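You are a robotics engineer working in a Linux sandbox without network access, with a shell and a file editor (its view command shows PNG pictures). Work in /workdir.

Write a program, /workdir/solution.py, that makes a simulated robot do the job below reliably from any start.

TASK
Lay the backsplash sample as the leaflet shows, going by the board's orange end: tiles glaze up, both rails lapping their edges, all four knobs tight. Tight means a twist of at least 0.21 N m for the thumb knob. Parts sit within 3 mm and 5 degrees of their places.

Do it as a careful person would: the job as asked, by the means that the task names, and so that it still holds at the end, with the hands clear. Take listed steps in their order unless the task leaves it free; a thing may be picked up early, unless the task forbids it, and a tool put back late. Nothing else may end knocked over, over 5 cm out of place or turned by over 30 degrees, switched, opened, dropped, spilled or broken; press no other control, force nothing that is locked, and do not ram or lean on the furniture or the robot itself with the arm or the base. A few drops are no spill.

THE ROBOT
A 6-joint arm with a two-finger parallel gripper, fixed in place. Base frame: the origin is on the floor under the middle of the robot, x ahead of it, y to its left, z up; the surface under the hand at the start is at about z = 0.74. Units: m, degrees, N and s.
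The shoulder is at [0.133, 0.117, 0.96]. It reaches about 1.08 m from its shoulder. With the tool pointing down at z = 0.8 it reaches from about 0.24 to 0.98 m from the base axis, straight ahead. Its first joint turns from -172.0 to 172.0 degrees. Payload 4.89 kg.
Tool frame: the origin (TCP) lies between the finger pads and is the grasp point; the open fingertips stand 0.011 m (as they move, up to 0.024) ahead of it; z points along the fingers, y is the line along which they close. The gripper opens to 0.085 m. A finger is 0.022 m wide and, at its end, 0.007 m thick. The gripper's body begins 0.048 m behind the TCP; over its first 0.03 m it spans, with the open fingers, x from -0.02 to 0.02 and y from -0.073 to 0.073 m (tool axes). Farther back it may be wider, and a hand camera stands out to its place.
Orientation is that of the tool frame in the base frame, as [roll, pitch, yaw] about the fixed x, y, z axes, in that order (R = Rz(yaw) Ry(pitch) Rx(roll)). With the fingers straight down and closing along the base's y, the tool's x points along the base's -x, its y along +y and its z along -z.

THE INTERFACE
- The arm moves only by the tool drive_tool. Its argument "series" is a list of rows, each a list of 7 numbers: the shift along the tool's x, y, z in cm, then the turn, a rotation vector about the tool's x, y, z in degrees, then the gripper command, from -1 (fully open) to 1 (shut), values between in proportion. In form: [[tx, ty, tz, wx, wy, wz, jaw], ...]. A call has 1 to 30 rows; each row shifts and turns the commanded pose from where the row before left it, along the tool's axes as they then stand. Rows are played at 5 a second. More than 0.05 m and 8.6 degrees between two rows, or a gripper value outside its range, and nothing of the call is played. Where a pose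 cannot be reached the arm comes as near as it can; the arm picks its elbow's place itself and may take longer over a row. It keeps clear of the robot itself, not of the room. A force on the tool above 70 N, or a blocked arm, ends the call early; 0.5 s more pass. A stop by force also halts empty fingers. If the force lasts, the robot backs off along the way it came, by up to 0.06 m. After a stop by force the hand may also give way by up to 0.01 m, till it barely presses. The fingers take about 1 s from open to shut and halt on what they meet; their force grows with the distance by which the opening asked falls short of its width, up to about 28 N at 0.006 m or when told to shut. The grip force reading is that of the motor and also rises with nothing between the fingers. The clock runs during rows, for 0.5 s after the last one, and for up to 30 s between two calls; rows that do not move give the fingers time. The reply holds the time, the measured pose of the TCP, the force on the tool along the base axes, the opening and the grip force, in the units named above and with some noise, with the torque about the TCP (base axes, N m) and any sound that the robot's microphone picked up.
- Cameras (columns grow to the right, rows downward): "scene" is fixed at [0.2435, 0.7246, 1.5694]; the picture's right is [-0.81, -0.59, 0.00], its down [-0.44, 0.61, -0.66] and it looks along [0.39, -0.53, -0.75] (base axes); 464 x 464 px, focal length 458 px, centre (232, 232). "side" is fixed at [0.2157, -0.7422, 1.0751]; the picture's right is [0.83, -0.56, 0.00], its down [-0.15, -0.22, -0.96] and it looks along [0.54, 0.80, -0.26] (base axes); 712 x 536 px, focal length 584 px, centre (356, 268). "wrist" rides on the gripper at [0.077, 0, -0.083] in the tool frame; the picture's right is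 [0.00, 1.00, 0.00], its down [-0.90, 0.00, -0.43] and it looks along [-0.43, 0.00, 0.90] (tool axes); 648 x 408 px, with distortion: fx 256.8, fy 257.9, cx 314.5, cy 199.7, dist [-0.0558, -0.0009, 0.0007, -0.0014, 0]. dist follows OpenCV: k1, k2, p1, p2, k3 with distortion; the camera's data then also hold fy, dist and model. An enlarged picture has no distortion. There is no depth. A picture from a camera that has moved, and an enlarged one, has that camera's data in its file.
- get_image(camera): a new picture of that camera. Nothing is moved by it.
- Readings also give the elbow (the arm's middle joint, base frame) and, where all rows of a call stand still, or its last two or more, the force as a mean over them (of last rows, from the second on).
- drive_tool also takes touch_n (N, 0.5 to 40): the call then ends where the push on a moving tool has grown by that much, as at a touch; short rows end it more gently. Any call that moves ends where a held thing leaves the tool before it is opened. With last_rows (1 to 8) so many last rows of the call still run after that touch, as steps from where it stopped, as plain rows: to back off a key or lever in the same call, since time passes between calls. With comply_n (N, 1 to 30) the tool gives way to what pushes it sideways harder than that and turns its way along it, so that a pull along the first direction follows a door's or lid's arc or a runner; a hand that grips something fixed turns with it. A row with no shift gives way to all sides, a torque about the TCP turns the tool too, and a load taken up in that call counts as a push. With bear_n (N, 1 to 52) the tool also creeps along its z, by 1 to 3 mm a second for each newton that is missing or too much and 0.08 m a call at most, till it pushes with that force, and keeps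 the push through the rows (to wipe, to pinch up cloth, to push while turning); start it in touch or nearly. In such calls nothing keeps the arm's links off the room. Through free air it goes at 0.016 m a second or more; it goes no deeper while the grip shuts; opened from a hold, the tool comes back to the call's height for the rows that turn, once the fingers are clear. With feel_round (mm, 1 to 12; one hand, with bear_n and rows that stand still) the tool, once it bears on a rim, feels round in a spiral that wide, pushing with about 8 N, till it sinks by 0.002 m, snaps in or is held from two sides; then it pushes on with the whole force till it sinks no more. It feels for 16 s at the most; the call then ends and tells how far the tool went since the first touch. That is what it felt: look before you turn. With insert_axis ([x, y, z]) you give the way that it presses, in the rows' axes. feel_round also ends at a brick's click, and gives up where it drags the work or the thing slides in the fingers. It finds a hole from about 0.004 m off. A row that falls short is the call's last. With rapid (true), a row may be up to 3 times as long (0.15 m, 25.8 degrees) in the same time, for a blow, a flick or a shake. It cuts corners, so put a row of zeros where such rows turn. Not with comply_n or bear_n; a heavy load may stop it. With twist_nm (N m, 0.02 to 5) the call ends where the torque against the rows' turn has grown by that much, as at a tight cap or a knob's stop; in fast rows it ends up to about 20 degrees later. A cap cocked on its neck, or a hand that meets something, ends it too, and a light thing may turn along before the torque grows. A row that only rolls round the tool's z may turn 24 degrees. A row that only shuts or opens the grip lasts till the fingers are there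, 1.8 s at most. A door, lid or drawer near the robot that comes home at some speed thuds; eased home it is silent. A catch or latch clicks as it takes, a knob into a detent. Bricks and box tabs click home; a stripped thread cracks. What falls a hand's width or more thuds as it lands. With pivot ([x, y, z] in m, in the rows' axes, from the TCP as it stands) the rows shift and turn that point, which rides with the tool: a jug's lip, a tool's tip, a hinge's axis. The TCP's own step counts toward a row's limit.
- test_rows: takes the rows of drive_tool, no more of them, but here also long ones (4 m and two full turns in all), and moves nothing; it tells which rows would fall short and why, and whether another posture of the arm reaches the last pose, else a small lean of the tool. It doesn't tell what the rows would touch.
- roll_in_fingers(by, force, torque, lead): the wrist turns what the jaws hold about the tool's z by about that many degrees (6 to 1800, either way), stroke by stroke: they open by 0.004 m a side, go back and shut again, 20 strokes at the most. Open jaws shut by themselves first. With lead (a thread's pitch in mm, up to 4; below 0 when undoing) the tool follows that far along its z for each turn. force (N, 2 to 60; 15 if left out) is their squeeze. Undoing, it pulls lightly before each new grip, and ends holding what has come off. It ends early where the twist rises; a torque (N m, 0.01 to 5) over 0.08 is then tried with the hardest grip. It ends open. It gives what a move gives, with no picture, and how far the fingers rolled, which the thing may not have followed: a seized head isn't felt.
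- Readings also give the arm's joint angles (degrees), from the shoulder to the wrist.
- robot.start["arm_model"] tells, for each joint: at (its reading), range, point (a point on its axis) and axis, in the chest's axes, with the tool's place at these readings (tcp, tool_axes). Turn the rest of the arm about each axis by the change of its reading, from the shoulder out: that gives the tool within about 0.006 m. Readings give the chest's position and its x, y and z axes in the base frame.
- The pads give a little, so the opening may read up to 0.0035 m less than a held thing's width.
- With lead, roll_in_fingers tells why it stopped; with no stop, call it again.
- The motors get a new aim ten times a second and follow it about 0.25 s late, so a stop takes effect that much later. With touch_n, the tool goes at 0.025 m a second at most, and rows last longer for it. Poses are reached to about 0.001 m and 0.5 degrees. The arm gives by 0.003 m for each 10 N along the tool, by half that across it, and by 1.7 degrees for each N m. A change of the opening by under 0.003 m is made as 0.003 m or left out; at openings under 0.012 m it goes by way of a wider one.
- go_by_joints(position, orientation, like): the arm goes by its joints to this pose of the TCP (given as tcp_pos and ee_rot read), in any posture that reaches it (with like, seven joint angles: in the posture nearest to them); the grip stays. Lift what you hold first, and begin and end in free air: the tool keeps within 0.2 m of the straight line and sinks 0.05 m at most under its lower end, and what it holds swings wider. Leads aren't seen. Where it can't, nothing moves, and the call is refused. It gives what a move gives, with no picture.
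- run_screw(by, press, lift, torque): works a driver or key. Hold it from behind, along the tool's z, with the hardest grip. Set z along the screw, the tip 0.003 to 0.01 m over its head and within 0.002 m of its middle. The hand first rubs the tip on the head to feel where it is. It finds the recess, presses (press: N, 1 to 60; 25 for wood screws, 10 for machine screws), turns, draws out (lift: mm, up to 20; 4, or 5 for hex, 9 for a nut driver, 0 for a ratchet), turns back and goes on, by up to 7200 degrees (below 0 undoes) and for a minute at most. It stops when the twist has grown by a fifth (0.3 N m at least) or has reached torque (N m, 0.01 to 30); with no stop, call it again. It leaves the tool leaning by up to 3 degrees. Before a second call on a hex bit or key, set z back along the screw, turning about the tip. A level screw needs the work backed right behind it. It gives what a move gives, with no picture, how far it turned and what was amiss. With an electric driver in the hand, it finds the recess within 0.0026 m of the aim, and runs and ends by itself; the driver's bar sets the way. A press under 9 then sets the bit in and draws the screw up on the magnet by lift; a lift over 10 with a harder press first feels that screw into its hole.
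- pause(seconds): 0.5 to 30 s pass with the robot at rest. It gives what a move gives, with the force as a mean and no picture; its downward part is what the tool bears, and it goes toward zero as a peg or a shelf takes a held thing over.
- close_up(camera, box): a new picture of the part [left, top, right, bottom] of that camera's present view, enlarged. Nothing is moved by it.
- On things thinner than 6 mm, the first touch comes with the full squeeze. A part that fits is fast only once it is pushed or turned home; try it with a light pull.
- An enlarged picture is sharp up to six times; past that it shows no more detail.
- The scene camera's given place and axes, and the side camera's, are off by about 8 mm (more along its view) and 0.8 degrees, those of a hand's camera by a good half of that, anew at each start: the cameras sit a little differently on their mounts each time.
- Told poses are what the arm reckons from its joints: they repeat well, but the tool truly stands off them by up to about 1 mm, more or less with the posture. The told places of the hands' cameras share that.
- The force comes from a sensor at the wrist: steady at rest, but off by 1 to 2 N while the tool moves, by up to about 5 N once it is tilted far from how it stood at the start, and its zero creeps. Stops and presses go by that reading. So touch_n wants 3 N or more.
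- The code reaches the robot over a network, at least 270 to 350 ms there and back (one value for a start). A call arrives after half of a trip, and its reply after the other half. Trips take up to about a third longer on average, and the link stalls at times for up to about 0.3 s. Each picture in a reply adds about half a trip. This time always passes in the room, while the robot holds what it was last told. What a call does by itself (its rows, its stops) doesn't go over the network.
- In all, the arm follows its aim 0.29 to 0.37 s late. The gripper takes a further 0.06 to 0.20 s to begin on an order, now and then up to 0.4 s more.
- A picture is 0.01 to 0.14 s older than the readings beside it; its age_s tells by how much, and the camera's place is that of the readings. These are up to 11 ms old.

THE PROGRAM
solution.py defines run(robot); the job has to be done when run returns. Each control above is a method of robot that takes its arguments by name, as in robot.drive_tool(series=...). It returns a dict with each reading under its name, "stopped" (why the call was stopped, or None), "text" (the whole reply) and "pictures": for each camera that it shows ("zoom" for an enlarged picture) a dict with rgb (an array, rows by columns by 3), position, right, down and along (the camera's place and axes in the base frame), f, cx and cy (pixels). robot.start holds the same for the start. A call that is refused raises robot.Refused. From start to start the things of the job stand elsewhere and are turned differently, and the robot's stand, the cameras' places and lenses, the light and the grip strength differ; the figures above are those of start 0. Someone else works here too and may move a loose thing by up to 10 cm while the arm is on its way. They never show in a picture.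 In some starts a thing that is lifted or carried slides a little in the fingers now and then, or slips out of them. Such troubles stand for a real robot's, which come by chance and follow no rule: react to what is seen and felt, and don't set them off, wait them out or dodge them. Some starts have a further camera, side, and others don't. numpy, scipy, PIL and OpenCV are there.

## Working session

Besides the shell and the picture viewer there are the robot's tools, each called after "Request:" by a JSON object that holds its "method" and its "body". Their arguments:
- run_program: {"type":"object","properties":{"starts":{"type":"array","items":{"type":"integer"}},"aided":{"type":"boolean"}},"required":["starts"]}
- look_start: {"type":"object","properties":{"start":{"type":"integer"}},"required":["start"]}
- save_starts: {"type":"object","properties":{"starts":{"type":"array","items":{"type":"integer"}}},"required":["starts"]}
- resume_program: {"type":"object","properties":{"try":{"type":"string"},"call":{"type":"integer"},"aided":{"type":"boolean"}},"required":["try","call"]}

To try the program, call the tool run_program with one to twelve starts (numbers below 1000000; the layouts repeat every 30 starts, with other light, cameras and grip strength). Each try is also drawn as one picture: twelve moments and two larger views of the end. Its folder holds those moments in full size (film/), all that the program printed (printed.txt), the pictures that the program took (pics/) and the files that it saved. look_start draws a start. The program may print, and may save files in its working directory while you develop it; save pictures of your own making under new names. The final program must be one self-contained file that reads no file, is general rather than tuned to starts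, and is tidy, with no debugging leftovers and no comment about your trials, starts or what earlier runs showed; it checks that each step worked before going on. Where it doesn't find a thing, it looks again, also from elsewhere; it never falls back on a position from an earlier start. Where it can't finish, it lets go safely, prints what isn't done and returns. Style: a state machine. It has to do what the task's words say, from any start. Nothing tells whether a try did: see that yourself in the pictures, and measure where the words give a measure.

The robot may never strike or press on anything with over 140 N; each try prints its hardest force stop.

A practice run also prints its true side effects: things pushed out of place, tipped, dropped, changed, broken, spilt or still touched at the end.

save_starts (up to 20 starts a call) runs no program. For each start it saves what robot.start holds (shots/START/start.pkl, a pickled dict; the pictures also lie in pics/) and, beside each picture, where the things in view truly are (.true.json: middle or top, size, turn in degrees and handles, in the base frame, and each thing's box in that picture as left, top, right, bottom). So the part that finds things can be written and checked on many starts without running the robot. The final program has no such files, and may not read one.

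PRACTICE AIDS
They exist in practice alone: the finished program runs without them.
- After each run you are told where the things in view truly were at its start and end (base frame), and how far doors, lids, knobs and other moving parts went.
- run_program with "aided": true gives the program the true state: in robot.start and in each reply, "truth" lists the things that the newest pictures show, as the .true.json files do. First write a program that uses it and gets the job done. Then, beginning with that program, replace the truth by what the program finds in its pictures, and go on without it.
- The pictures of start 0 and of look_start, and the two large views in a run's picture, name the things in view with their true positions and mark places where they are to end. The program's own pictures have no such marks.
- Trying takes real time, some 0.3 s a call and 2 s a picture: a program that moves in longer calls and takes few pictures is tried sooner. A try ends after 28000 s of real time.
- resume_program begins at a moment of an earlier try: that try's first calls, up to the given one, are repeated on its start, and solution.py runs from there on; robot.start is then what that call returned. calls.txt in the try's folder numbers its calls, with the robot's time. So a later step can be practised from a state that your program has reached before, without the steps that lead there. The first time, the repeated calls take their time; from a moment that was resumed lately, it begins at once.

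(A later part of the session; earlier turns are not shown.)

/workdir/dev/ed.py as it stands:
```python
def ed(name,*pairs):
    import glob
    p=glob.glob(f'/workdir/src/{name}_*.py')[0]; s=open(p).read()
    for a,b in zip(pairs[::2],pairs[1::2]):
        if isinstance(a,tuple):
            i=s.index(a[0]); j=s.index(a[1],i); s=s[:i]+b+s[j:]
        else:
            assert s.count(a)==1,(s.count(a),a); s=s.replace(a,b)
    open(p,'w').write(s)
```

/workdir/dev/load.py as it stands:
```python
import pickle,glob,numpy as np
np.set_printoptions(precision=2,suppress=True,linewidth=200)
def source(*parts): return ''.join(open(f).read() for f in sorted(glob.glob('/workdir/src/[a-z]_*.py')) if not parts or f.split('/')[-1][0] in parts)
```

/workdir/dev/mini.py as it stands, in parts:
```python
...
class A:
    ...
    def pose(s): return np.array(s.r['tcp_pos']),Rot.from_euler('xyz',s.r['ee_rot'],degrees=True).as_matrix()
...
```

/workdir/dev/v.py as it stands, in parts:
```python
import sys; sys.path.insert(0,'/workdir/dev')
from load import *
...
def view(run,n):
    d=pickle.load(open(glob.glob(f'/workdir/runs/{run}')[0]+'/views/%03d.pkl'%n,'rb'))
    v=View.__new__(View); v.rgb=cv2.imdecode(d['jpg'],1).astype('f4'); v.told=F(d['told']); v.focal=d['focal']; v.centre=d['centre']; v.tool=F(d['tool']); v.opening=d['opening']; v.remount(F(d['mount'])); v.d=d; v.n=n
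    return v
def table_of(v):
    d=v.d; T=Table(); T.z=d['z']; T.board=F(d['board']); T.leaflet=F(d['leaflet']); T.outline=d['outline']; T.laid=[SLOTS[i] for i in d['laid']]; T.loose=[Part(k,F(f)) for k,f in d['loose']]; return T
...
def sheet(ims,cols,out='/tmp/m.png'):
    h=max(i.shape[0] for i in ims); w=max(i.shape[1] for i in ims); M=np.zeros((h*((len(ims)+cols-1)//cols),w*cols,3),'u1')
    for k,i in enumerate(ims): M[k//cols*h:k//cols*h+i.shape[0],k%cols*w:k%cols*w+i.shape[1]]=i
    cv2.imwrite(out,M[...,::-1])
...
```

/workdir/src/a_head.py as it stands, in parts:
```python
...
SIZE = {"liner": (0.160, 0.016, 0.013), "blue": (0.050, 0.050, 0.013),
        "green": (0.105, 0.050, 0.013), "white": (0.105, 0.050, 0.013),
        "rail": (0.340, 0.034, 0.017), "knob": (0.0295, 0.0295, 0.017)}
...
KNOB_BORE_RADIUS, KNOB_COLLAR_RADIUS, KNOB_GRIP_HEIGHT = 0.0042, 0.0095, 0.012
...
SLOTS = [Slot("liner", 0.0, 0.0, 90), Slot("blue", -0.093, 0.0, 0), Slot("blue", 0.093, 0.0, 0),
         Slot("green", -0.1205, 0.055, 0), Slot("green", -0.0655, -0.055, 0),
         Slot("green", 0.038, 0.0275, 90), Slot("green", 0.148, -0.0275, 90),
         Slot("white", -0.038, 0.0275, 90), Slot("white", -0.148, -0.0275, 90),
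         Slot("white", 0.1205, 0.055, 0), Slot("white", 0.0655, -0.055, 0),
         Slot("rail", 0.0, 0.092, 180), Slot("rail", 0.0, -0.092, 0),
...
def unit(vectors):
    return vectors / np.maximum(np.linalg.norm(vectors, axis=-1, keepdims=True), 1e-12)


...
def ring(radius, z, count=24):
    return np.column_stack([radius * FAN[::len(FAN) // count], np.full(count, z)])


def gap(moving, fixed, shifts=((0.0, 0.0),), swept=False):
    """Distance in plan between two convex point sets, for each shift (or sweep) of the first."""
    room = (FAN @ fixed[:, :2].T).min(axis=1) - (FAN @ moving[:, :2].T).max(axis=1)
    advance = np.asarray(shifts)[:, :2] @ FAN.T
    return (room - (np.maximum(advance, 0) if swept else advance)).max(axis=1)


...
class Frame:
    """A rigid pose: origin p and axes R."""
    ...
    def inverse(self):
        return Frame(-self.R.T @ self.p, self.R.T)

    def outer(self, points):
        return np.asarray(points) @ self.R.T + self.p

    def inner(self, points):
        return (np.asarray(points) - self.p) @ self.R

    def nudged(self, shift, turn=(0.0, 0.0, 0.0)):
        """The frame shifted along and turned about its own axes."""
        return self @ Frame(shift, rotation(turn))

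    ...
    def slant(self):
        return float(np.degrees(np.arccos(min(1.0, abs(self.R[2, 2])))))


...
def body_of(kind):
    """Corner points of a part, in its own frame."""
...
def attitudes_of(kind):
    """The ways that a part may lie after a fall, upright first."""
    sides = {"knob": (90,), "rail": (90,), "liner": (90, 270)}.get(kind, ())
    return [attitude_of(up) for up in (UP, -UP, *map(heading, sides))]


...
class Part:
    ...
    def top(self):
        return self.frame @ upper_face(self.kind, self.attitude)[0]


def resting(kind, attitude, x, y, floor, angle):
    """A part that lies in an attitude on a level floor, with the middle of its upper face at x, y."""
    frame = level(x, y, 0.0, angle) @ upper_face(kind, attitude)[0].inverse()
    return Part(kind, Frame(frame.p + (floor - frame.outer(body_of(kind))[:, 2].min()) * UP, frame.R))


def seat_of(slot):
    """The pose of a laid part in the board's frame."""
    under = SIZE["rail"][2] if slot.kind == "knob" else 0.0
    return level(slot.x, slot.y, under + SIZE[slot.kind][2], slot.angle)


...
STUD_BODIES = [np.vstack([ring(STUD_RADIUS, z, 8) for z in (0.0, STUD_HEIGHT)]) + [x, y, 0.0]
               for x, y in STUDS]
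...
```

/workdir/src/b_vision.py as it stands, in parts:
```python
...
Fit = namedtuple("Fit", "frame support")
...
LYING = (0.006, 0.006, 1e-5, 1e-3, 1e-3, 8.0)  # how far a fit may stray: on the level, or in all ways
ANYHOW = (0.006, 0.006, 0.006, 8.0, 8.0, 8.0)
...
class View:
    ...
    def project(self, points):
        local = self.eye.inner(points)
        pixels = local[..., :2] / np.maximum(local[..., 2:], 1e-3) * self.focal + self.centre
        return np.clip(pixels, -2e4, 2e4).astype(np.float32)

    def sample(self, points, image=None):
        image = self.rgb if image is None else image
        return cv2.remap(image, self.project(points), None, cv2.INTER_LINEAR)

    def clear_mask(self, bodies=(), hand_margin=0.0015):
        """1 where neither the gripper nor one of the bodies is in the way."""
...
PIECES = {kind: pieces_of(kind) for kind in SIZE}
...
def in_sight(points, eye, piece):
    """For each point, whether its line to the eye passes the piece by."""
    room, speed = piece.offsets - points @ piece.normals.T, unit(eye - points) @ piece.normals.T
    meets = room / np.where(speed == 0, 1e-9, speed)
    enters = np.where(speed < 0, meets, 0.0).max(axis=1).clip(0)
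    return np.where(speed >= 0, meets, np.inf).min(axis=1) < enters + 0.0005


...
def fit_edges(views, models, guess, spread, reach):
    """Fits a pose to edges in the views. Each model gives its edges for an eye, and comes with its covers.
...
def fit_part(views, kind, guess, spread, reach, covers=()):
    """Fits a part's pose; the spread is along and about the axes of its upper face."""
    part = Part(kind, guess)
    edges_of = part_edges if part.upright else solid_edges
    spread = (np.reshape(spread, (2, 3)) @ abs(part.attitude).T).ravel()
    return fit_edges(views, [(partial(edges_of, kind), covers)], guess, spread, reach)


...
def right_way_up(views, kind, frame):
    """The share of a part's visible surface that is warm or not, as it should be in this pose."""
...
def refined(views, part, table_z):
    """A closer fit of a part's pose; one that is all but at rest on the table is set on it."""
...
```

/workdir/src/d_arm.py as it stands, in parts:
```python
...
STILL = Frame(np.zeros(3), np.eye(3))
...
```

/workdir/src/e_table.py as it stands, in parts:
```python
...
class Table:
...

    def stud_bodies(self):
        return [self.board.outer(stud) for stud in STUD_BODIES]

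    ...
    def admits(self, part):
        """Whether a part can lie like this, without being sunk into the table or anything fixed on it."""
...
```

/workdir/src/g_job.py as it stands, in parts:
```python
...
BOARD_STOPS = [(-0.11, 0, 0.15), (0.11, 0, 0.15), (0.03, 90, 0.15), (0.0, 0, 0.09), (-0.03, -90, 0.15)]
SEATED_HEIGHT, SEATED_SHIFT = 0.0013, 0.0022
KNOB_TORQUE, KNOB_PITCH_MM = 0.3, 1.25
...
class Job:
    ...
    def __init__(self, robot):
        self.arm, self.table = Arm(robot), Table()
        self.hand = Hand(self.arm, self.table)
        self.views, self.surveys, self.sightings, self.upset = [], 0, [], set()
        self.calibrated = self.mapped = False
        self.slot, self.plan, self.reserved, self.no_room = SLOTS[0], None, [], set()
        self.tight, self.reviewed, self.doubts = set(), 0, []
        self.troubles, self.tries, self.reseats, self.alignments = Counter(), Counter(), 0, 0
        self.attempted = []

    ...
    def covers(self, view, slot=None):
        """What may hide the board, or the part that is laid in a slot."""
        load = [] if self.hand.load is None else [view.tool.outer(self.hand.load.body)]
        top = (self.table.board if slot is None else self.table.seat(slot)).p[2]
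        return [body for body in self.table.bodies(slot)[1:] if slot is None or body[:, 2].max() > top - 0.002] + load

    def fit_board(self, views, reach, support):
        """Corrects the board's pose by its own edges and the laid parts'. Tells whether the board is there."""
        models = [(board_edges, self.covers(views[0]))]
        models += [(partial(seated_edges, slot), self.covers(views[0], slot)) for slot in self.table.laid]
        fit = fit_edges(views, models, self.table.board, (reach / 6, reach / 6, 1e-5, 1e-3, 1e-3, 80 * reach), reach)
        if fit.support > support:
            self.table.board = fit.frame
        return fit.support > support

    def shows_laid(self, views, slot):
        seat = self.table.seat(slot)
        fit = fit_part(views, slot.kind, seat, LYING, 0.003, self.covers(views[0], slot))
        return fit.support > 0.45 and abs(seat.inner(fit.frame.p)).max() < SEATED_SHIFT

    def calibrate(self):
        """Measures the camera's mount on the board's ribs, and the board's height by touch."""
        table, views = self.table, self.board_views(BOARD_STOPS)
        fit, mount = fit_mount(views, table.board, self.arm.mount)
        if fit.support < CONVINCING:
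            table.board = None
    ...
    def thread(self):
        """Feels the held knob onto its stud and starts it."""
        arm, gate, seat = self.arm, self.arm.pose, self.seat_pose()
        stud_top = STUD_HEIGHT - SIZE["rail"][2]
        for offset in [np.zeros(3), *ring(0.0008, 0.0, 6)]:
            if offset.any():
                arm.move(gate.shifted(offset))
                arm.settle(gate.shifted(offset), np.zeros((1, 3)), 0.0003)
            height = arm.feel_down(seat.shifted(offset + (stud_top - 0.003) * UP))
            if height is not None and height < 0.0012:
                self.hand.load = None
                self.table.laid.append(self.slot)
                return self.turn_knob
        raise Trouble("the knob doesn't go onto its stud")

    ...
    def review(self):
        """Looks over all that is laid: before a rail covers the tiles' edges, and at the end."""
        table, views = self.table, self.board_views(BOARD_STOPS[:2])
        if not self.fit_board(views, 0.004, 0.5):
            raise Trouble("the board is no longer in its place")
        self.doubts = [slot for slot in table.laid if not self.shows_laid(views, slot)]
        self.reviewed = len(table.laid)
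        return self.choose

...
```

```bash
cd /workdir && cat > /tmp/e.py <<'E'
import sys; sys.path.insert(0,'/workdir/dev')
from ed import ed
ed('g',
('    def fit_board(self','    def shows_laid'),
'''    def fit_board(self, views, reach, support):
        """Corrects the board's pose from the views. Tells whether the board is there.

        Once the rails hide the last ribs, the laid parts stand in for them. They give the pose
        less closely, so the one taken from the ribs is kept unless the board has plainly moved.
        """
        table, models = self.table, [(board_edges, self.covers(views[0]))]
        ribs_show = any(slot.kind == "rail" for slot in table.open_slots)
        if not ribs_show:
            models += [(partial(seated_edges, slot), self.covers(views[0], slot)) for slot in table.laid]
        fit = fit_edges(views, models, table.board, (reach / 6, reach / 6, 1e-5, 1e-3, 1e-3, 80 * reach), reach)
        if fit.support > support:
            studs = np.vstack(STUD_BODIES)
            if ribs_show or abs(self.by_ribs.inner(fit.frame.outer(studs)) - studs).max() > BOARD_DOUBT:
                self.by_ribs = fit.frame
            table.board = self.by_ribs
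        return fit.support > support

''',
'        self.calibrated = self.mapped = False\n','        self.calibrated, self.mapped, self.by_ribs = False, False, None\n',
'SEATED_HEIGHT, SEATED_SHIFT = 0.0013, 0.0022','SEATED_HEIGHT, SEATED_SHIFT, BOARD_DOUBT = 0.0013, 0.0022, 0.0017',
'''        self.doubts = [slot for slot in table.laid if not self.shows_laid(views, slot)]''',
'''        self.doubts = [slot for slot in table.laid if not table.is_pinned(slot) and not self.shows_laid(views, slot)]''',
'for offset in [np.zeros(3), *ring(0.0008, 0.0, 6)]:','for offset in [np.zeros(3), *ring(0.0008, 0.0, 6), *ring(0.0018, 0.0, 8)]:')
ed('e','''    def stud_bodies(self):''','''    def is_pinned(self, slot):
        """Whether a part that was laid later laps this one."""
        own, *later = [seat_of(other).outer(body_of(other.kind)) for other in SLOTS[SLOTS.index(slot):]
                       if other in self.laid]
        return any(gap(own, other)[0] < 0 for other in later)

    def stud_bodies(self):''')
E
python /tmp/e.py; grep -n "TROUBLE\|loose \|search\|plan " runs/023_start165/log.txt | sed -n '/knob/p' | cut -c1-210 | tail -70
```

```text
956: 3212.0     search knob v [350, 351, 352] sup 0.93 from [0.542, 0.292, 0.757] 0 to [0.5402, 0.2912, 0.7573] 97.2 up [0.0, 0.0, 1.0] low 0.0
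959: 3212.0 make_plan 15 knob call 1298
960: 3212.0     plan knob [0.912, 0.184, 0.757] 0.000 [0.0, 0.0, 14.4] None []
962: 3229.7     search knob v [353, 354, 355] sup 0.93 from [0.912, 0.184, 0.757] 0 to [0.9119, 0.184, 0.7573] -134.2 up [0.0, -0.0, 1.0] low -0.0
965: 3229.7 make_plan 15 knob call 1304
966: 3229.7     plan knob [0.912, 0.184, 0.757] 0.000 [0.0, 0.0, 14.4] None []
999: 3475.9 make_plan 16 knob call 1354
1000: 3475.9     plan knob [0.54, 0.291, 0.757] 0.000 [0.0, 0.0, 14.4] None []
1007: 3492.8 TROUBLE align DEVDROP knob at [0.549, 0.283, 0.832] w 0.0403
1015: 3538.9     loose [('knob!', [0.534, 0.326, 0.77], 178)] leaflet [0.98, 0.268, 0.74] -7 z 0.7403
1018: 3538.9 make_plan 16 knob call 1383
1020: 3556.9     search knob v [374, 375, 376] sup 0.75 from [0.534, 0.326, 0.77] 178 to [0.5346, 0.3233, 0.7573] 25.0 up [-0.0, 0.0, 1.0] low -0.0
1023: 3556.9 make_plan 16 knob call 1389
1024: 3556.9     plan knob [0.535, 0.323, 0.757] 0.000 [0.0, 0.0, 14.4] None []
1040: 3627.2     loose [('knob!', [0.702, -0.028, 0.793], 0)] leaflet [0.98, 0.268, 0.74] -7 z 0.7403
1043: 3627.2 make_plan 16 knob call 1419
1045: 3642.9     search knob v [388, 389, 390] sup 0.27 from [0.702, -0.028, 0.793] 0 to [0.7046, -0.0255, 0.801] 83.4 up [1.0, -0.0, -0.01] low 31.2
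1047: 3642.9 make_plan 16 knob call 1425
1049: 3658.8     search knob v [391, 392, 393] sup 0.36 from [0.694, 0.154, 0.793] 68 to [0.6964, 0.1558, 0.784] 12.0 up [0.09, -0.06, 0.99] low 25.2
1051: 3658.8 make_plan 16 knob call 1431
1053: 3676.5     search knob v [394, 395, 396] sup 0.19 from [0.806, 0.81, 0.785] 178 to [0.8121, 0.81, 0.8015] 162.5 up [0.01, -0.0, 1.0] low 44.1
1056: 3676.5 make_plan 16 knob call 1437
1058: 3700.2     search knob v [397, 398, 399] sup 0.18 from [0.64, -0.534, 0.77] 42 to [0.6305, -0.5416, 0.7573] -149.0 up [0.0, 0.0, 1.0] low 0.0
1061: 3700.2 make_plan 16 knob call 1444
1062: 3700.2 TROUBLE make_plan no knob part shows w 0.0851
1070: 3747.6     loose [('knob!', [0.646, 0.238, 0.804], 76)] leaflet [0.98, 0.268, 0.74] -7 z 0.7403
1073: 3747.6 make_plan 16 knob call 1465
1075: 3764.9     search knob v [410, 411, 412] sup 0.30 from [0.646, 0.238, 0.804] 76 to [0.6444, 0.2426, 0.797] -7.0 up [0.95, 0.0, 0.31] low 25.2
1078: 3764.9 make_plan 16 knob call 1471
1080: 3782.9     search knob v [413, 414, 415] sup 0.35 from [0.64, 0.252, 0.818] 68 to [0.6496, 0.25, 0.7858] -7.1 up [0.96, 0.01, 0.28] low 14.1
1083: 3782.9 make_plan 16 knob call 1477
1085: 3800.3     search knob v [416, 417, 418] sup 0.37 from [0.694, 0.154, 0.793] 76 to [0.6963, 0.1549, 0.7862] 13.1 up [0.1, -0.1, 0.99] low 27.0
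1087: 3800.3 make_plan 16 knob call 1483
1088: 3800.3 TROUBLE make_plan no knob part shows w 0.0851
1096: 3846.6     loose [('knob!', [0.69, 0.148, 0.818], 0)] leaflet [0.98, 0.268, 0.74] -7 z 0.7403
1099: 3846.6 make_plan 16 knob call 1504
1101: 3862.0     search knob v [429, 430, 431] sup 0.45 from [0.69, 0.148, 0.818] 0 to [0.6975, 0.1524, 0.7866] 83.4 up [-0.05, 0.01, 1.0] low 28.6
1103: 3862.0 make_plan 16 knob call 1510
1104: 3862.0 TROUBLE make_plan no knob part shows w 0.0851
1112: 3907.4     loose [('knob!', [0.694, 0.148, 0.804], 153)] leaflet [0.98, 0.268, 0.74] -7 z 0.7403
1115: 3907.4 make_plan 16 knob call 1531
1117: 3922.9     search knob v [442, 443, 444] sup 0.33 from [0.694, 0.148, 0.804] 153 to [0.6972, 0.1547, 0.7912] -7.9 up [0.02, -0.02, 1.0] low 33.5
1119: 3922.9 make_plan 16 knob call 1537
1121: 3938.3     search knob v [445, 446, 447] sup 0.35 from [0.648, 0.274, 0.804] 76 to [0.6482, 0.2788, 0.7997] -6.9 up [0.95, 0.0, 0.3] low 27.9
1123: 3938.3 make_plan 16 knob call 1543
1125: 3957.0     search knob v [448, 449, 450] sup 0.15 from [0.64, -0.534, 0.77] 42 to [0.6345, -0.5325, 0.7787] -178.1 up [0.06, 0.0, 1.0] low 20.5
1128: 3957.0 make_plan 16 knob call 1549
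1130: 3981.1     search knob v [451, 452, 453] sup 0.19 from [0.81, 0.81, 0.785] 178 to [0.8101, 0.8061, 0.7854] 3.5 up [0.05, 0.04, 1.0] low 27.2
1133: 3981.1 make_plan 16 knob call 1556
1134: 3981.1 TROUBLE make_plan no knob part shows w 0.0851
1142: 4034.2     loose [('knob!', [0.93, 0.834, 0.77], 178)] leaflet [0.98, 0.268, 0.74] -7 z 0.7403
1145: 4034.2 make_plan 16 knob call 1578
1155: 4081.2     loose [('knob!', [0.69, 0.148, 0.818], 178)] leaflet [0.98, 0.268, 0.74] -7 z 0.7403
1158: 4081.2 make_plan 16 knob call 1599
1160: 4096.7     search knob v [474, 475, 476] sup 0.37 from [0.69, 0.148, 0.818] 178 to [0.697, 0.1554, 0.7854] 40.5 up [0.08, -0.08, 0.99] low 26.6
1162: 4096.7 make_plan 16 knob call 1605
1164: 4112.1     search knob v [477, 478, 479] sup 0.19 from [0.648, 0.214, 0.793] 76 to [0.6511, 0.2147, 0.7999] 15.0 up [0.05, 0.0, 1.0] low 41.9
1166: 4112.1 make_plan 16 knob call 1611
1167: 4112.1 TROUBLE make_plan no knob part shows w 0.0851
1175: 4158.1     loose [('knob!', [0.688, 0.154, 0.818], 68)] leaflet [0.98, 0.268, 0.74] -7 z 0.7403
1178: 4158.1 make_plan 16 knob call 1632
1180: 4174.0     search knob v [490, 491, 492] sup 0.41 from [0.688, 0.154, 0.818] 68 to [0.6979, 0.1552, 0.7924] -33.2 up [0.0, -0.09, 1.0] low 33.8
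1182: 4174.0 make_plan 16 knob call 1638
1184: 4189.7     search knob v [493, 494, 495] sup 0.86 from [0.706, 0.142, 0.804] 42 to [0.709, 0.1422, 0.802] -55.5 up [1.0, 0.01, -0.0] low 32.2
1187: 4189.7 make_plan 16 knob call 1644
1195: 4225.3 make_plan 16 knob call 1656
1196: 4225.3     plan knob [0.6, 0.136, 0.757] 0.000 [0.0, 0.0, 14.4] None []
1198: 4242.8     search knob v [496, 497, 498] sup 0.94 from [0.6, 0.136, 0.757] 135 to [0.6002, 0.1363, 0.7573] 170.8 up [0.0, 0.0, 1.0] low 0.0
1201: 4242.8 make_plan 16 knob call 1663
1202: 4242.8     plan knob [0.6, 0.136, 0.757] 0.000 [0.0, 0.0, 14.4] None []
```

```bash
cd /workdir && sed -n 1025,1039p runs/023_start165/log.txt | cut -c1-190; python - <<'E'
import sys; sys.path.insert(0,'dev')
from v import *
ims=[]
for n in (388,391,416,493):
    v=view('023_start165',n); ims.append(v.rgb.astype('u1'))
sheet(ims,2)
E
```

```text
 3556.9 approach 16 knob call 1389
 3556.9 pick 16 knob call 1389
 3567.9     fit knob v [377] sup 0.52 d [-1.58, 0.34, -0.0] [0.0, -0.0, 0.0] at [0.5331, 0.3229, 0.7573] 25.0
 3572.8     settle [0.16, -0.3, -0.18] max 0.47
 3577.2     picked knob [0.0, 0.0, 14.4] up [0.0, 0.0, 1.0] w 0.0274 [0.0, 0.0, 14.0]
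 3577.2 align 16 knob call 1396
 3577.2     STOP stopped in row 19: the held thing left the tool; the commanded pose is now the measured one [-0.4, 0.9, -0.9] [0.7362, 0.1121, 0.833]
 3582.0 TROUBLE align stopped in row 19: the held thing left the tool; the commanded pose is now the measured one w 0.0
 3582.0 recover 16 knob call 1397
 3584.1 survey 16 knob call 1398
 3616.2 find_board 16 knob call 1415
 3616.2 measure_board 16 knob call 1415
 3627.2     fit board v [386, 387] sup 0.89 d [-1.36, 1.85, 0.0] [-0.0, 0.0, -0.89] at [0.7565, 0.1469, 0.7603] -96.9
 3627.2     fit board v [386, 387] sup 0.90 d [-0.02, 0.09, 0.0] [-0.0, 0.0, -0.02] at [0.7566, 0.1469, 0.7603] -96.9
 3627.2 map_parts 16 knob call 1419
```

View /tmp/m.png

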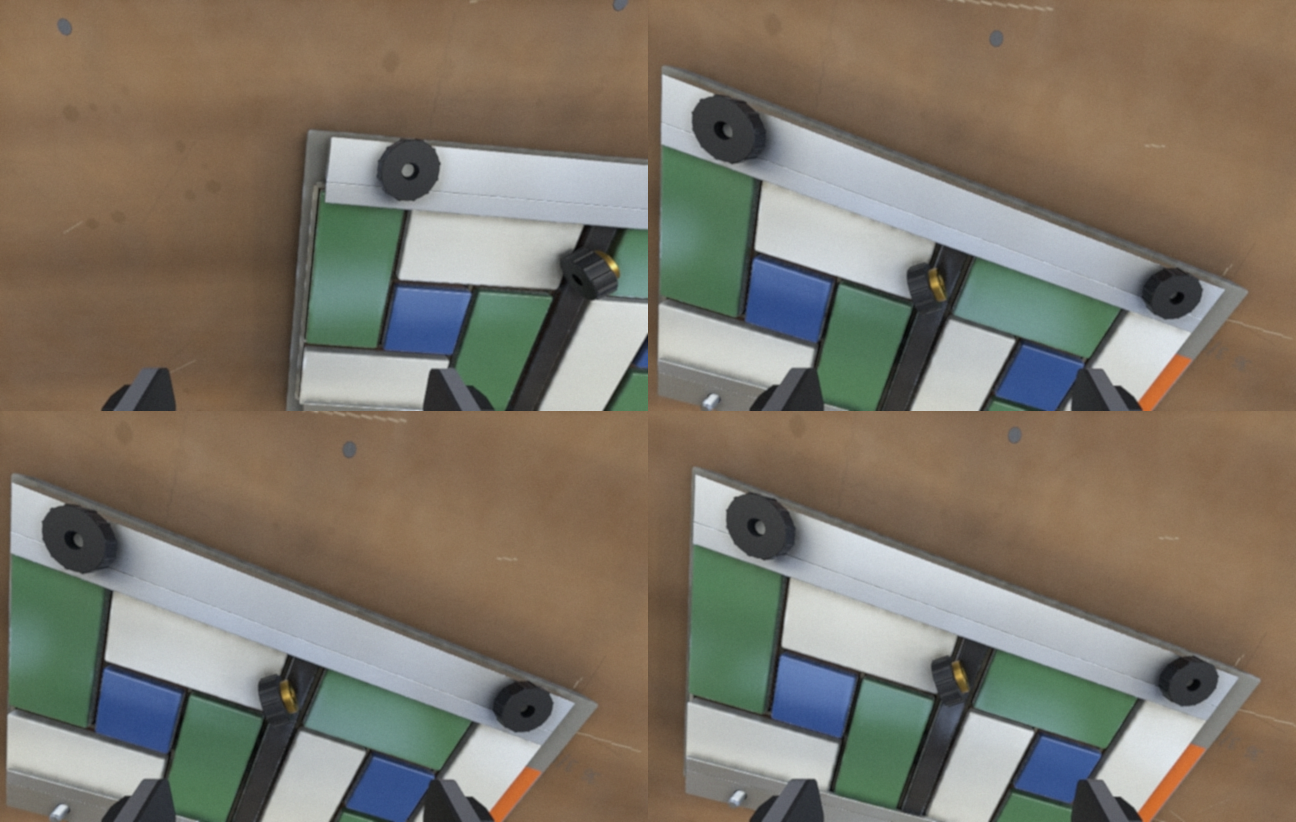

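```bash
cd /workdir && cat dev/t19.py; python - <<'E'
import sys; sys.path.insert(0,'dev')
from v import *
ims=[]
for n in (374,375,376,377):
    v=view('023_start165',n); c=v.project(np.array([0.5346, 0.3233, 0.7573])).astype(int); im=v.rgb.astype('u1')[max(0,c[1]-70):c[1]+70,max(0,c[0]-80):c[0]+80]; ims.append(cv2.resize(im,None,fx=2,fy=2))
sheet(ims,4)
E
for r in 158 171 177 167 161; do echo == $r; grep -n "TROUBLE\|search" runs/023_start$r/log.txt | grep -B4 -A2 "part shows\|should be\|left the tool" | cut -c1-175 | head -34; done
```

```text
# re-run all logged searches of some runs and compare
import sys,time; sys.path.insert(0,'/workdir/dev')
from v import *
from multiprocessing import Pool
cases=[]
for d in sorted(sum((glob.glob('/workdir/runs/'+g) for g in sys.argv[1].split(',')),[])):
    for l in open(d+'/log.txt'):
        m=re.search(r'search (\w+) v (\[.*?\]) sup (\S+) from (\[.*?\]) (\S+) to (\[.*?\]) (\S+) up (\[.*?\]) low (\S+)',l)
        if m: cases.append((d.split('/')[-1],m[1],eval(m[2]),float(m[3]),eval(m[4]),float(m[5]),eval(m[6]),eval(m[8]),float(m[9])))
def one(c):
    run,kind,ns,sup,p0,a0,p1,up,low=c; vs=[view(run,n) for n in ns]; T=table_of(vs[0])
    part=min((q for q in T.loose if q.kind==kind),key=lambda q:np.linalg.norm(q.top.p-p0))
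    f=search_pose(vs,part,T); p=Part(kind,f.frame); l=1000*(p.body[:,2].min()-T.z)
    same=np.linalg.norm(p.top.p-p1)<.003 and abs(p.frame.R[2,2]-up[2])<.1 and (f.support>.55)==(sup>.55)
    return same,kind,run,ns,'old %.2f'%sup,p1,up,low,'new %.2f'%f.support,p.top.p.round(4).tolist(),p.frame.R[2].round(2).tolist(),round(l,1),has_colour(vs,kind,f.frame)
with Pool() as P:
    R=P.map(one,cases,1)
for r in R:
    if not r[0] or float(r[8][4:])<.66: print(*r)
print(len(R))
== 158
887: 2994.8     search knob v [314, 315, 316] sup 0.94 from [0.59, 0.262, 0.817] 144 to [0.5935, 0.2629, 0.7695] -115.8 up [1.0, -0.0, -0.0] low 0.0
899: 3028.7     search knob v [317, 318, 319] sup 0.22 from [0.563, 0.274, 0.77] -116 to [0.5726, 0.2749, 0.8012] 62.8 up [1.0, -0.0, 0.1] low 30.7
904: 3045.9     search knob v [320, 321, 322] sup 0.39 from [0.598, 0.28, 0.817] 85 to [0.5967, 0.2777, 0.8017] 0.1 up [0.94, -0.01, 0.33] low 30.2
910: 3062.9     search knob v [323, 324, 325] sup 0.96 from [0.59, 0.096, 0.757] 0 to [0.5904, 0.0936, 0.757] 127.8 up [0.0, 0.0, 1.0] low 0.0
948: 3319.8 TROUBLE make_plan no knob part shows w 0.0449
961: 3383.7     search knob v [343, 344, 345] sup 0.97 from [0.586, 0.26, 0.784] 0 to [0.5871, 0.2641, 0.7695] -115.5 up [1.0, 0.0, -0.0] low -0.0
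973: 3418.1     search knob v [346, 347, 348] sup 0.96 from [0.565, 0.272, 0.769] -115 to [0.5776, 0.2676, 0.7695] -115.4 up [1.0, 0.0, -0.0] low -0.0
== 171
991: 3515.6 TROUBLE align DEVDROP knob at [0.643, -0.066, 0.833] w 0.0416
1004: 3577.2     search knob v [331, 332, 333] sup 0.51 from [0.594, -0.084, 0.769] 42 to [0.5943, -0.0854, 0.757] 26.8 up [0.0, 0.0, 1.0] low -0.0
1009: 3594.9     search knob v [334, 335, 336] sup 0.41 from [0.682, 0.092, 0.803] 178 to [0.6805, 0.0984, 0.7887] 15.3 up [0.05, 0.05, 1.0] low 30.6
1013: 3611.6     search knob v [337, 338, 339] sup 0.26 from [0.83, -0.078, 0.792] 178 to [0.8325, -0.0764, 0.7901] 87.3 up [0.99, 0.0, -0.17] low 20.0
1016: 3611.6 TROUBLE make_plan no knob part shows w 0.0853
1029: 3675.8     search knob v [350, 351, 352] sup 0.95 from [0.592, -0.082, 0.769] 42 to [0.5871, -0.0756, 0.7658] -53.2 up [0.77, -0.01, 0.64] low -4.0
1052: 3780.0     search knob v [353, 354, 355] sup 0.96 from [0.588, -0.104, 0.757] -135 to [0.5873, -0.1042, 0.757] 134.5 up [0.0, 0.0, 1.0] low -0.0
== 177
670: 2052.4     search rail v [233, 234, 235, 236] sup 0.11 from [0.878, -0.036, 0.763] 83 to [0.8667, -0.0309, 0.797] 84.7 up [-0.05, -0.04, 1.0] low 31.3
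675: 2074.8     search rail v [237, 238, 239, 240] sup 0.36 from [0.664, -0.016, 0.78] -95 to [0.659, -0.0069, 0.8081] -95.2 up [-0.01, 0.95, 0.32] low 42.3
680: 2097.2     search rail v [241, 242, 243, 244] sup 0.36 from [0.654, -0.004, 0.797] 84 to [0.6562, -0.0083, 0.7877] 84.2 up [-0.04, -0.49, 0.87] low 23.3
685: 2120.0     search rail v [245, 246, 247, 248] sup 0.36 from [0.66, 0.012, 0.805] 84 to [0.6597, 0.0002, 0.8092] -93.2 up [-0.05, 0.95, 0.32] low 36.3
713: 2167.2 TROUBLE make_plan no rail part shows w 0.0
726: 2242.5     search rail v [263, 264, 265, 266] sup 0.34 from [0.66, 0.016, 0.805] 85 to [0.6597, 0.0099, 0.8116] -95.1 up [-0.01, 0.95, 0.33] low 45.3
731: 2264.2     search rail v [267, 268, 269, 270] sup 0.31 from [0.66, -0.024, 0.791] -97 to [0.6562, -0.0201, 0.8099] -94.9 up [-0.01, 0.94, 0.35] low 43.7
754: 2293.4 TROUBLE make_plan no rail part shows w 0.0
767: 2368.4     search rail v [284, 285, 286, 287] sup 0.33 from [0.664, -0.02, 0.78] -96 to [0.653, -0.0204, 0.8071] 84.9 up [0.0, 0.78, 0.63] low 43.7
772: 2390.2     search rail v [288, 289, 290, 291] sup 0.29 from [0.73, 0.152, 0.797] 58 to [0.7331, 0.1634, 0.7879] -125.8 up [0.14, -0.28, 0.95] low 6.8
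796: 2418.7 TROUBLE make_plan no rail part shows w 0.0
809: 2493.7     search rail v [305, 306, 307, 308] sup 0.33 from [0.664, -0.012, 0.78] -95 to [0.6591, -0.0057, 0.8078] -95.1 up [-0.01, 0.95, 0.31] low 41.6
814: 2516.1     search rail v [309, 310, 311, 312] sup 0.95 from [0.74, 0.18, 0.78] -127 to [0.7337, 0.1704, 0.7888] -128.0 up [0.19, -0.25, 0.95] low -0.5
== 167
25:   94.5 TROUBLE align DEVDROP liner at [0.612, 0.178, 0.823] w 0.0281
37:  138.2 TROUBLE make_plan no liner part shows w 0.0853
50:  205.5     search liner v [35, 36, 37] sup 0.80 from [0.598, 0.178, 0.776] 50 to [0.5967, 0.1769, 0.7739] 49.0 up [0.1, -0.09, 0.99] low 12.7
66:  251.1     search liner v [39, 40, 41] sup 0.80 from [0.54, 0.172, 0.753] 90 to [0.5404, 0.1726, 0.7529] 90.3 up [0.0, 0.0, 1.0] low 0.0
== 161
23:   99.8 TROUBLE align DEVDROP liner at [0.722, 0.088, 0.824] w 0.0279
59:  257.5 TROUBLE check the liner part doesn't go into its seat w 0.0
72:  324.1     search liner v [40, 41, 42] sup 0.90 from [0.708, 0.084, 0.776] 2 to [0.7084, 0.0877, 0.7756] 0.1 up [-0.07, 0.0, 1.0] low 16.7
88:  371.9     search liner v [44, 45, 46] sup 0.94 from [0.876, 0.088, 0.753] 90 to [0.8757, 0.0865, 0.7535] 90.3 up [-0.0, 0.0, 1.0] low -0.0
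122:  452.6 TROUBLE pick the blue part isn't in the fingers as it should be w 0.0
145:  530.7 TROUBLE align DEVDROP blue at [0.813, -0.007, 0.821] w 0.0621
159:  591.5     search blue v [75, 76, 77] sup 0.89 from [0.856, -0.016, 0.753] 0 to [0.8536, -0.0167, 0.764] -0.1 up [-0.49, 0.0, 0.87] low -0.2
--
903: 2956.2     search knob v [368, 369, 370] sup 0.95 from [0.536, 0.288, 0.757] 0 to [0.5355, 0.2878, 0.7575] 155.7 up [0.0, 0.0, 1.0] low 0.0
909: 2973.9     search knob v [371, 372, 373] sup 0.98 from [0.562, 0.158, 0.757] 0 to [0.5621, 0.1588, 0.7575] 60.5 up [-0.0, 0.0, 1.0] low 0.0
954: 3236.9 TROUBLE align DEVDROP knob at [0.614, -0.007, 0.833] w 0.0408
967: 3297.3     search knob v [392, 393, 394] sup 0.97 from [0.576, 0.04, 0.77] 178 to [0.5748, 0.0427, 0.77] -73.7 up [1.0, -0.0, 0.0] low -0.0
976: 3315.7 TROUBLE pick the knob part isn't in the fingers as it should be w 0.0
980: 3319.2 TROUBLE survey stopped in row 3: the held thing left the tool; the commanded pose is now the measured one w 0.0
993: 3382.1     search knob v [405, 406, 407] sup 0.98 from [0.576, 0.042, 0.77] 17 to [0.5761, 0.0425, 0.77] -74.3 up [1.0, -0.0, 0.0] low -0.0
1006: 3421.7     search knob v [408, 409, 410] sup 0.97 from [0.564, 0.022, 0.77] -74 to [0.5655, 0.0225, 0.77] -74.2 up [1.0, -0.0, 0.0] low -0.0
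```

View /tmp/m.png

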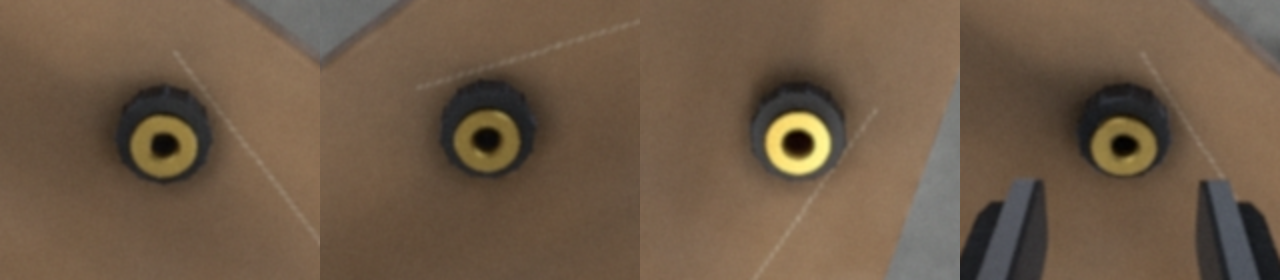

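```bash
cd /workdir && cat > /tmp/a.py <<'E'
import sys; sys.path.insert(0,'dev')
import v as V
from v import *
def go(run,ns,p):
    vs=[view(run,n) for n in ns]; T=table_of(vs[0])
    for att in attitudes_of('knob')[:2]:
        g=resting('knob',att,*p,T.z,0)
        f=fit_edges(vs,[(partial(solid_edges,'knob'),())],g.frame,ANYHOW,.006); f=fit_edges(vs,[(partial(solid_edges,'knob'),())],f.frame,ANYHOW,.003)
        print(run,att[2,2],'sup %.2f'%f.support,'rw %.2f'%right_way_up(vs,'knob',f.frame),(Part('knob',f.frame).top.p*1000).round(1),f.frame.R[2])
go('023_start165',(374,375,376),(.5346,.3233))
go('023_start165',(350,351,352),(.5402,.2912))
go('023_start171',(331,332,333),(.5943,-.0854))
ims=[]
for run,ns,p in (('023_start171',(331,332,333),(.59,-.08,.757)),('023_start171',(350,351,352),(.59,-.08,.757)),('023_start158',(314,317,318),(.58,.268,.757))):
  for n in ns:
    v=view(run,n); c=v.project(np.array(p)).astype(int); im=v.rgb.astype('u1')[max(0,c[1]-70):c[1]+70,max(0,c[0]-100):c[0]+100]; ims.append(cv2.resize(im,None,fx=1.5,fy=1.5))
sheet(ims,3)
E
python /tmp/a.py; sed -n 886,900p runs/023_start158/log.txt | cut -c1-170;  sed -n 968,976p runs/023_start161/log.txt | cut -c1-170
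```

```text
023_start165 1.0 sup 0.91 rw 0.83 [535.3 324.5 753.3] [0.06 0.03 1.  ]
023_start165 -1.0 sup 0.81 rw 0.94 [535.7 324.7 753.7] [-0.01  0.01 -1.  ]
023_start165 1.0 sup 0.93 rw 1.00 [540.2 291.3 757.4] [0. 0. 1.]
023_start165 -1.0 sup 0.55 rw 0.50 [539.9 291.2 757.2] [ 0.05 -0.02 -1.  ]
023_start171 1.0 sup 0.63 rw 0.77 [592.3 -84.  761.5] [0.05 0.04 1.  ]
023_start171 -1.0 sup 0.50 rw 0.41 [592.4 -82.8 760.4] [ 0.04  0.06 -1.  ]
 2979.1 inspect 15 knob call 1192
 2994.8     search knob v [314, 315, 316] sup 0.94 from [0.59, 0.262, 0.817] 144 to [0.5935, 0.2629, 0.7695] -115.8 up [1.0, -0.0, -0.0] low 0.0
 2994.8     cpu 3.7
 2994.8 choose 15 knob call 1198
 2994.8 make_plan 15 knob call 1198
 2994.8     plan knob [0.591, 0.258, 0.755] 0.084 [20.4, 0.0, -6.0] [-30.0, 11.0, 0.0] []
 2994.8 approach 15 knob call 1198
 2994.8 drag 15 knob call 1198
 2994.8     tip pose [0.591, 0.264, 0.793] yaw 64 lean [-0.0, 0.0] shift [-30.1, 10.9, 0.0]
 3009.5     feel -0.5 xy [0.0, -0.1] F [0.4, -0.1, 0.0] T [0.01, 0.08, -0.04]
 3014.6 choose 15 knob call 1204
 3014.6 make_plan 15 knob call 1204
 3014.6 inspect 15 knob call 1204
 3028.7     search knob v [317, 318, 319] sup 0.22 from [0.563, 0.274, 0.77] -116 to [0.5726, 0.2749, 0.8012] 62.8 up [1.0, -0.0, 0.1] low 30.7
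 3028.7     cpu 3.9
 3297.3     fit knob v [392, 393, 394] sup 0.92 d [0.96, 0.76, 0.0] [-0.0, -0.0, 0.0] at [0.535, 0.0528, 0.7575] 0.0
 3297.3     cpu 4.2
 3297.3 choose 14 knob call 1405
 3297.3 make_plan 14 knob call 1405
 3297.3     plan knob [0.576, 0.037, 0.755] 0.136 [33.6, 0.0, -6.0] None []
 3297.3 approach 14 knob call 1405
 3297.3 pick 14 knob call 1405
 3311.5     settle [0.0, 0.12, -0.08] max 0.17
 3315.7 TROUBLE pick the knob part isn't in the fingers as it should be w 0.0
```

View /tmp/m.png

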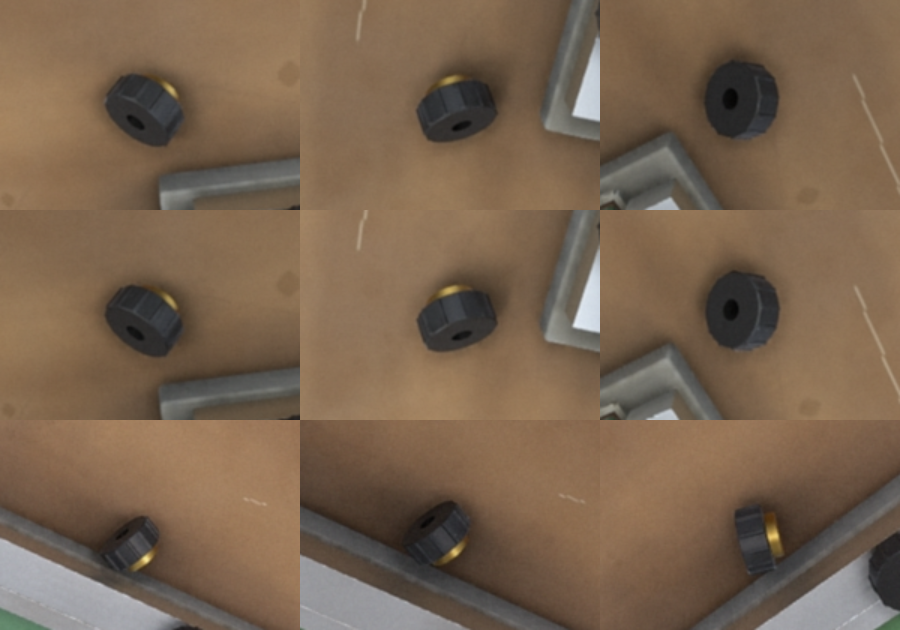

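```bash
cd /workdir && cat > /tmp/e.py <<'E'
import sys; sys.path.insert(0,'/workdir/dev')
from ed import ed
ed('b',
('def right_way_up(','def refined('),
'''def right_way_up(views, kind, frame):
    """The share of a part's visible surface that is warm or not, as it should be in this pose."""
    agrees = []
    for view, (piece, other) in itertools.product(views, itertools.permutations(PIECES[kind])):
        eye, faces = frame.inner(view.eye.p), piece.faces.reshape(-1, 3)
        points = (piece.points[:, None] - 0.002 * piece.faces[:, ::-1]).reshape(-1, 3)
        if kind == "knob":  # its rim is black from either side
            flat = faces[:, 2] != 0
            points[flat, :2] = (KNOB_BORE_RADIUS + KNOB_COLLAR_RADIUS) / 2 * unit(points[flat, :2])
        shown = np.sum(unit(eye - points) * faces, axis=1) > 0.5
        points = frame.outer(points[shown & in_sight(points, eye, other)])[None]
        if points.size:
            red, green, blue = view.sample(points)[view.sample(points, view.clear_mask()) > 0.99].T
            agrees += list((red - blue > 0.12 * (red + green + blue)) == piece.warm)
    return float(np.mean(agrees)) if agrees else 0.0


def search_pose(views, part, table):
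    """The best fit near a roughly known place, with the part on any face, at any height and slant."""
    kind, place, found = part.kind, part.top, [Fit(part.frame, 0.0)]
    nudges = [STILL] + [STILL.nudged(np.zeros(3), side * min(20, 2 / size) * axis) for side in (1, -1)
                        for size, axis in zip(SIZE[kind], np.eye(3)[1::-1]) if size > 0.04]
    if kind == "knob":  # it may lean on its collar, and it rolls
        nudges += [STILL.nudged(np.zeros(3), [40.0, 0.0, 0.0]), *[STILL.nudged(shift) for shift in ring(0.014, 0.0, 4)]]

    def fitted(frames, reaches):
        fits = [fit_edges(views, [(partial(solid_edges, kind), ())], frame, ANYHOW, reach)
                for frame in frames for reach in reaches]
        return sorted((fit for fit in fits if table.admits(Part(kind, fit.frame))), key=lambda fit: -fit.support)

    ways = [(attitude, turn) for attitude in attitudes_of(kind) for turn in range(0, 360, {
        "rail": 180, "knob": 360 if attitude[2, 2] else 45}.get(kind, 360))]
    for attitude, turn in ways:
        guesses = [resting(kind, attitude, *place.p[:2], table.z + rise, place.angle + turn)
                   for rise in np.arange(0, 0.05, 0.011)]
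        rough = fitted([guess.top @ nudge @ guess.top.inverse() @ guess.frame
                        for guess in guesses for nudge in nudges], (0.009,))[:5]
        rough.append(fit_part(views, kind, guesses[0].frame, LYING, 0.009))
        found += [Fit(frame, support * right_way_up(views, kind, frame))
                  for frame, support in fitted([fit.frame for fit in rough], (0.003, 0.006))]
    best = max(found, key=lambda fit: fit.support + 0.1 * Part(kind, fit.frame).upright)
    return Fit(refined(views, Part(kind, best.frame), table.z), best.support)


''')
ed('d','STILL = Frame(np.zeros(3), np.eye(3))\n','')
ed('a','''def level(x, y''','''STILL = Frame(np.zeros(3), np.eye(3))


def level(x, y''')
E
python /tmp/e.py; python /tmp/a.py; python - <<'E'
import sys; sys.path.insert(0,'dev')
from v import *
a=attitudes_of('knob')[2]; g=resting('knob',a,0,0,0,0)
print((g.top@STILL.nudged(np.zeros(3),[40.,0,0])@g.top.inverse()@g.frame).R[2])
E
sed -i "s/^def one(c):/if len(sys.argv)>2: cases=[c for c in cases if c[1] in sys.argv[2]]\ndef one(c):/" dev/t19.py
```

```text
023_start165 1.0 sup 0.91 rw 0.00 [535.3 324.5 753.3] [0.06 0.03 1.  ]
023_start165 -1.0 sup 0.81 rw 1.00 [535.7 324.7 753.7] [-0.01  0.01 -1.  ]
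023_start165 1.0 sup 0.93 rw 1.00 [540.2 291.3 757.4] [0. 0. 1.]
023_start165 -1.0 sup 0.55 rw 0.00 [539.9 291.2 757.2] [ 0.05 -0.02 -1.  ]
023_start171 1.0 sup 0.63 rw 1.00 [592.3 -84.  761.5] [0.05 0.04 1.  ]
023_start171 -1.0 sup 0.50 rw 0.00 [592.4 -82.8 760.4] [ 0.04  0.06 -1.  ]
[ 0.    0.77 -0.64]
```

```bash
cd /workdir && sed -i 's/\[40.0, 0.0, 0.0\]/[-40.0, 0.0, 0.0]/' src/b_vision.py && time OMP_NUM_THREADS=1 timeout 570 python dev/t19.py '023_start165,023_start171,023_start158' knob | cut -c1-200
```

```text
False knob 023_start158 [257, 258, 259] old 0.77 [0.5675, 0.0785, 0.757] [-0.0, 0.0, 1.0] 0.0 new 0.85 [0.5685, 0.0782, 0.752] [0.0, 0.0, -1.0] 0.0 True
False knob 023_start158 [311, 312, 313] old 0.24 [0.6193, 0.2681, 0.8017] [0.03, -0.0, 1.0] 44.4 new 0.91 [0.5938, 0.2629, 0.7695] [1.0, -0.0, -0.0] 0.0 True
False knob 023_start158 [317, 318, 319] old 0.22 [0.5726, 0.2749, 0.8012] [1.0, -0.0, 0.1] 30.7 new 0.98 [0.5873, 0.2641, 0.7695] [1.0, 0.0, -0.0] -0.0 True
False knob 023_start158 [320, 321, 322] old 0.39 [0.5967, 0.2777, 0.8017] [0.94, -0.01, 0.33] 30.2 new 0.92 [0.5871, 0.2639, 0.7695] [1.0, 0.0, -0.0] -0.0 True
False knob 023_start165 [374, 375, 376] old 0.75 [0.5346, 0.3233, 0.7573] [-0.0, 0.0, 1.0] -0.0 new 0.83 [0.5358, 0.3249, 0.7523] [-0.0, -0.0, -1.0] 0.0 True
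False knob 023_start165 [388, 389, 390] old 0.27 [0.7046, -0.0255, 0.801] [1.0, -0.0, -0.01] 31.2 new 0.27 [0.7164, -0.0268, 0.8004] [1.0, 0.0, -0.02] 30.6 True
False knob 023_start165 [391, 392, 393] old 0.36 [0.6964, 0.1558, 0.784] [0.09, -0.06, 0.99] 25.2 new 0.89 [0.7088, 0.1415, 0.8019] [1.0, 0.01, -0.0] 32.1 True
False knob 023_start165 [394, 395, 396] old 0.19 [0.8121, 0.81, 0.8015] [0.01, -0.0, 1.0] 44.1 new 0.26 [0.8102, 0.832, 0.8035] [0.13, 0.03, 0.99] 44.4 True
False knob 023_start165 [397, 398, 399] old 0.18 [0.6305, -0.5416, 0.7573] [0.0, 0.0, 1.0] 0.0 new 0.23 [0.6538, -0.5548, 0.7999] [0.03, -0.01, 1.0] 42.1 True
False knob 023_start165 [410, 411, 412] old 0.30 [0.6444, 0.2426, 0.797] [0.95, 0.0, 0.31] 25.2 new 0.33 [0.646, 0.2549, 0.797] [0.95, 0.0, 0.3] 25.2 True
False knob 023_start165 [413, 414, 415] old 0.35 [0.6496, 0.25, 0.7858] [0.96, 0.01, 0.28] 14.1 new 0.26 [0.6554, 0.2581, 0.7998] [0.02, 0.0, 1.0] 42.2 True
False knob 023_start165 [416, 417, 418] old 0.37 [0.6963, 0.1549, 0.7862] [0.1, -0.1, 0.99] 27.0 new 0.87 [0.7086, 0.1418, 0.8022] [1.0, 0.01, 0.0] 32.3 True
False knob 023_start165 [429, 430, 431] old 0.45 [0.6975, 0.1524, 0.7866] [-0.05, 0.01, 1.0] 28.6 new 0.81 [0.7085, 0.1422, 0.8023] [1.0, 0.01, 0.01] 32.4 True
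False knob 023_start165 [442, 443, 444] old 0.33 [0.6972, 0.1547, 0.7912] [0.02, -0.02, 1.0] 33.5 new 0.87 [0.7088, 0.1418, 0.8021] [1.0, 0.01, 0.0] 32.3 True
False knob 023_start165 [445, 446, 447] old 0.35 [0.6482, 0.2788, 0.7997] [0.95, 0.0, 0.3] 27.9 new 0.35 [0.6451, 0.2617, 0.8017] [0.94, 0.0, 0.34] 29.9 True
False knob 023_start165 [448, 449, 450] old 0.15 [0.6345, -0.5325, 0.7787] [0.06, 0.0, 1.0] 20.5 new 0.21 [0.6536, -0.5549, 0.8012] [0.01, -0.0, 1.0] 43.7 True
False knob 023_start165 [451, 452, 453] old 0.19 [0.8101, 0.8061, 0.7854] [0.05, 0.04, 1.0] 27.2 new 0.24 [0.8085, 0.8311, 0.8038] [0.13, 0.04, 0.99] 44.6 True
False knob 023_start165 [474, 475, 476] old 0.37 [0.697, 0.1554, 0.7854] [0.08, -0.08, 0.99] 26.6 new 0.86 [0.709, 0.1418, 0.8018] [1.0, 0.01, 0.0] 32.0 True
False knob 023_start165 [477, 478, 479] old 0.19 [0.6511, 0.2147, 0.7999] [0.05, 0.0, 1.0] 41.9 new 0.23 [0.6678, 0.209, 0.7958] [-0.01, -0.01, 1.0] 38.3 True
False knob 023_start165 [490, 491, 492] old 0.41 [0.6979, 0.1552, 0.7924] [0.0, -0.09, 1.0] 33.8 new 0.55 [0.7087, 0.1421, 0.8025] [1.0, 0.01, -0.0] 32.7 True
False knob 023_start171 [274, 275, 276] old 0.34 [0.7772, 0.0987, 0.7963] [0.04, 0.0, 1.0] 38.6 new 0.37 [0.7829, 0.1001, 0.7886] [0.69, -0.03, 0.72] 26.1 True
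False knob 023_start171 [331, 332, 333] old 0.51 [0.5943, -0.0854, 0.757] [0.0, 0.0, 1.0] -0.0 new 0.92 [0.5881, -0.0748, 0.7655] [0.77, 0.06, 0.64] -4.2 True
False knob 023_start171 [334, 335, 336] old 0.41 [0.6805, 0.0984, 0.7887] [0.05, 0.05, 1.0] 30.6 new 0.41 [0.6695, 0.0952, 0.788] [0.24, -0.0, 0.97] 27.9 True
False knob 023_start171 [337, 338, 339] old 0.26 [0.8325, -0.0764, 0.7901] [0.99, 0.0, -0.17] 20.0 new 0.35 [0.8287, -0.0564, 0.7907] [0.07, -0.01, 1.0] 32.8 True
60
real	6m8.132s
user	12m2.842s
sys	0m0.924s
```

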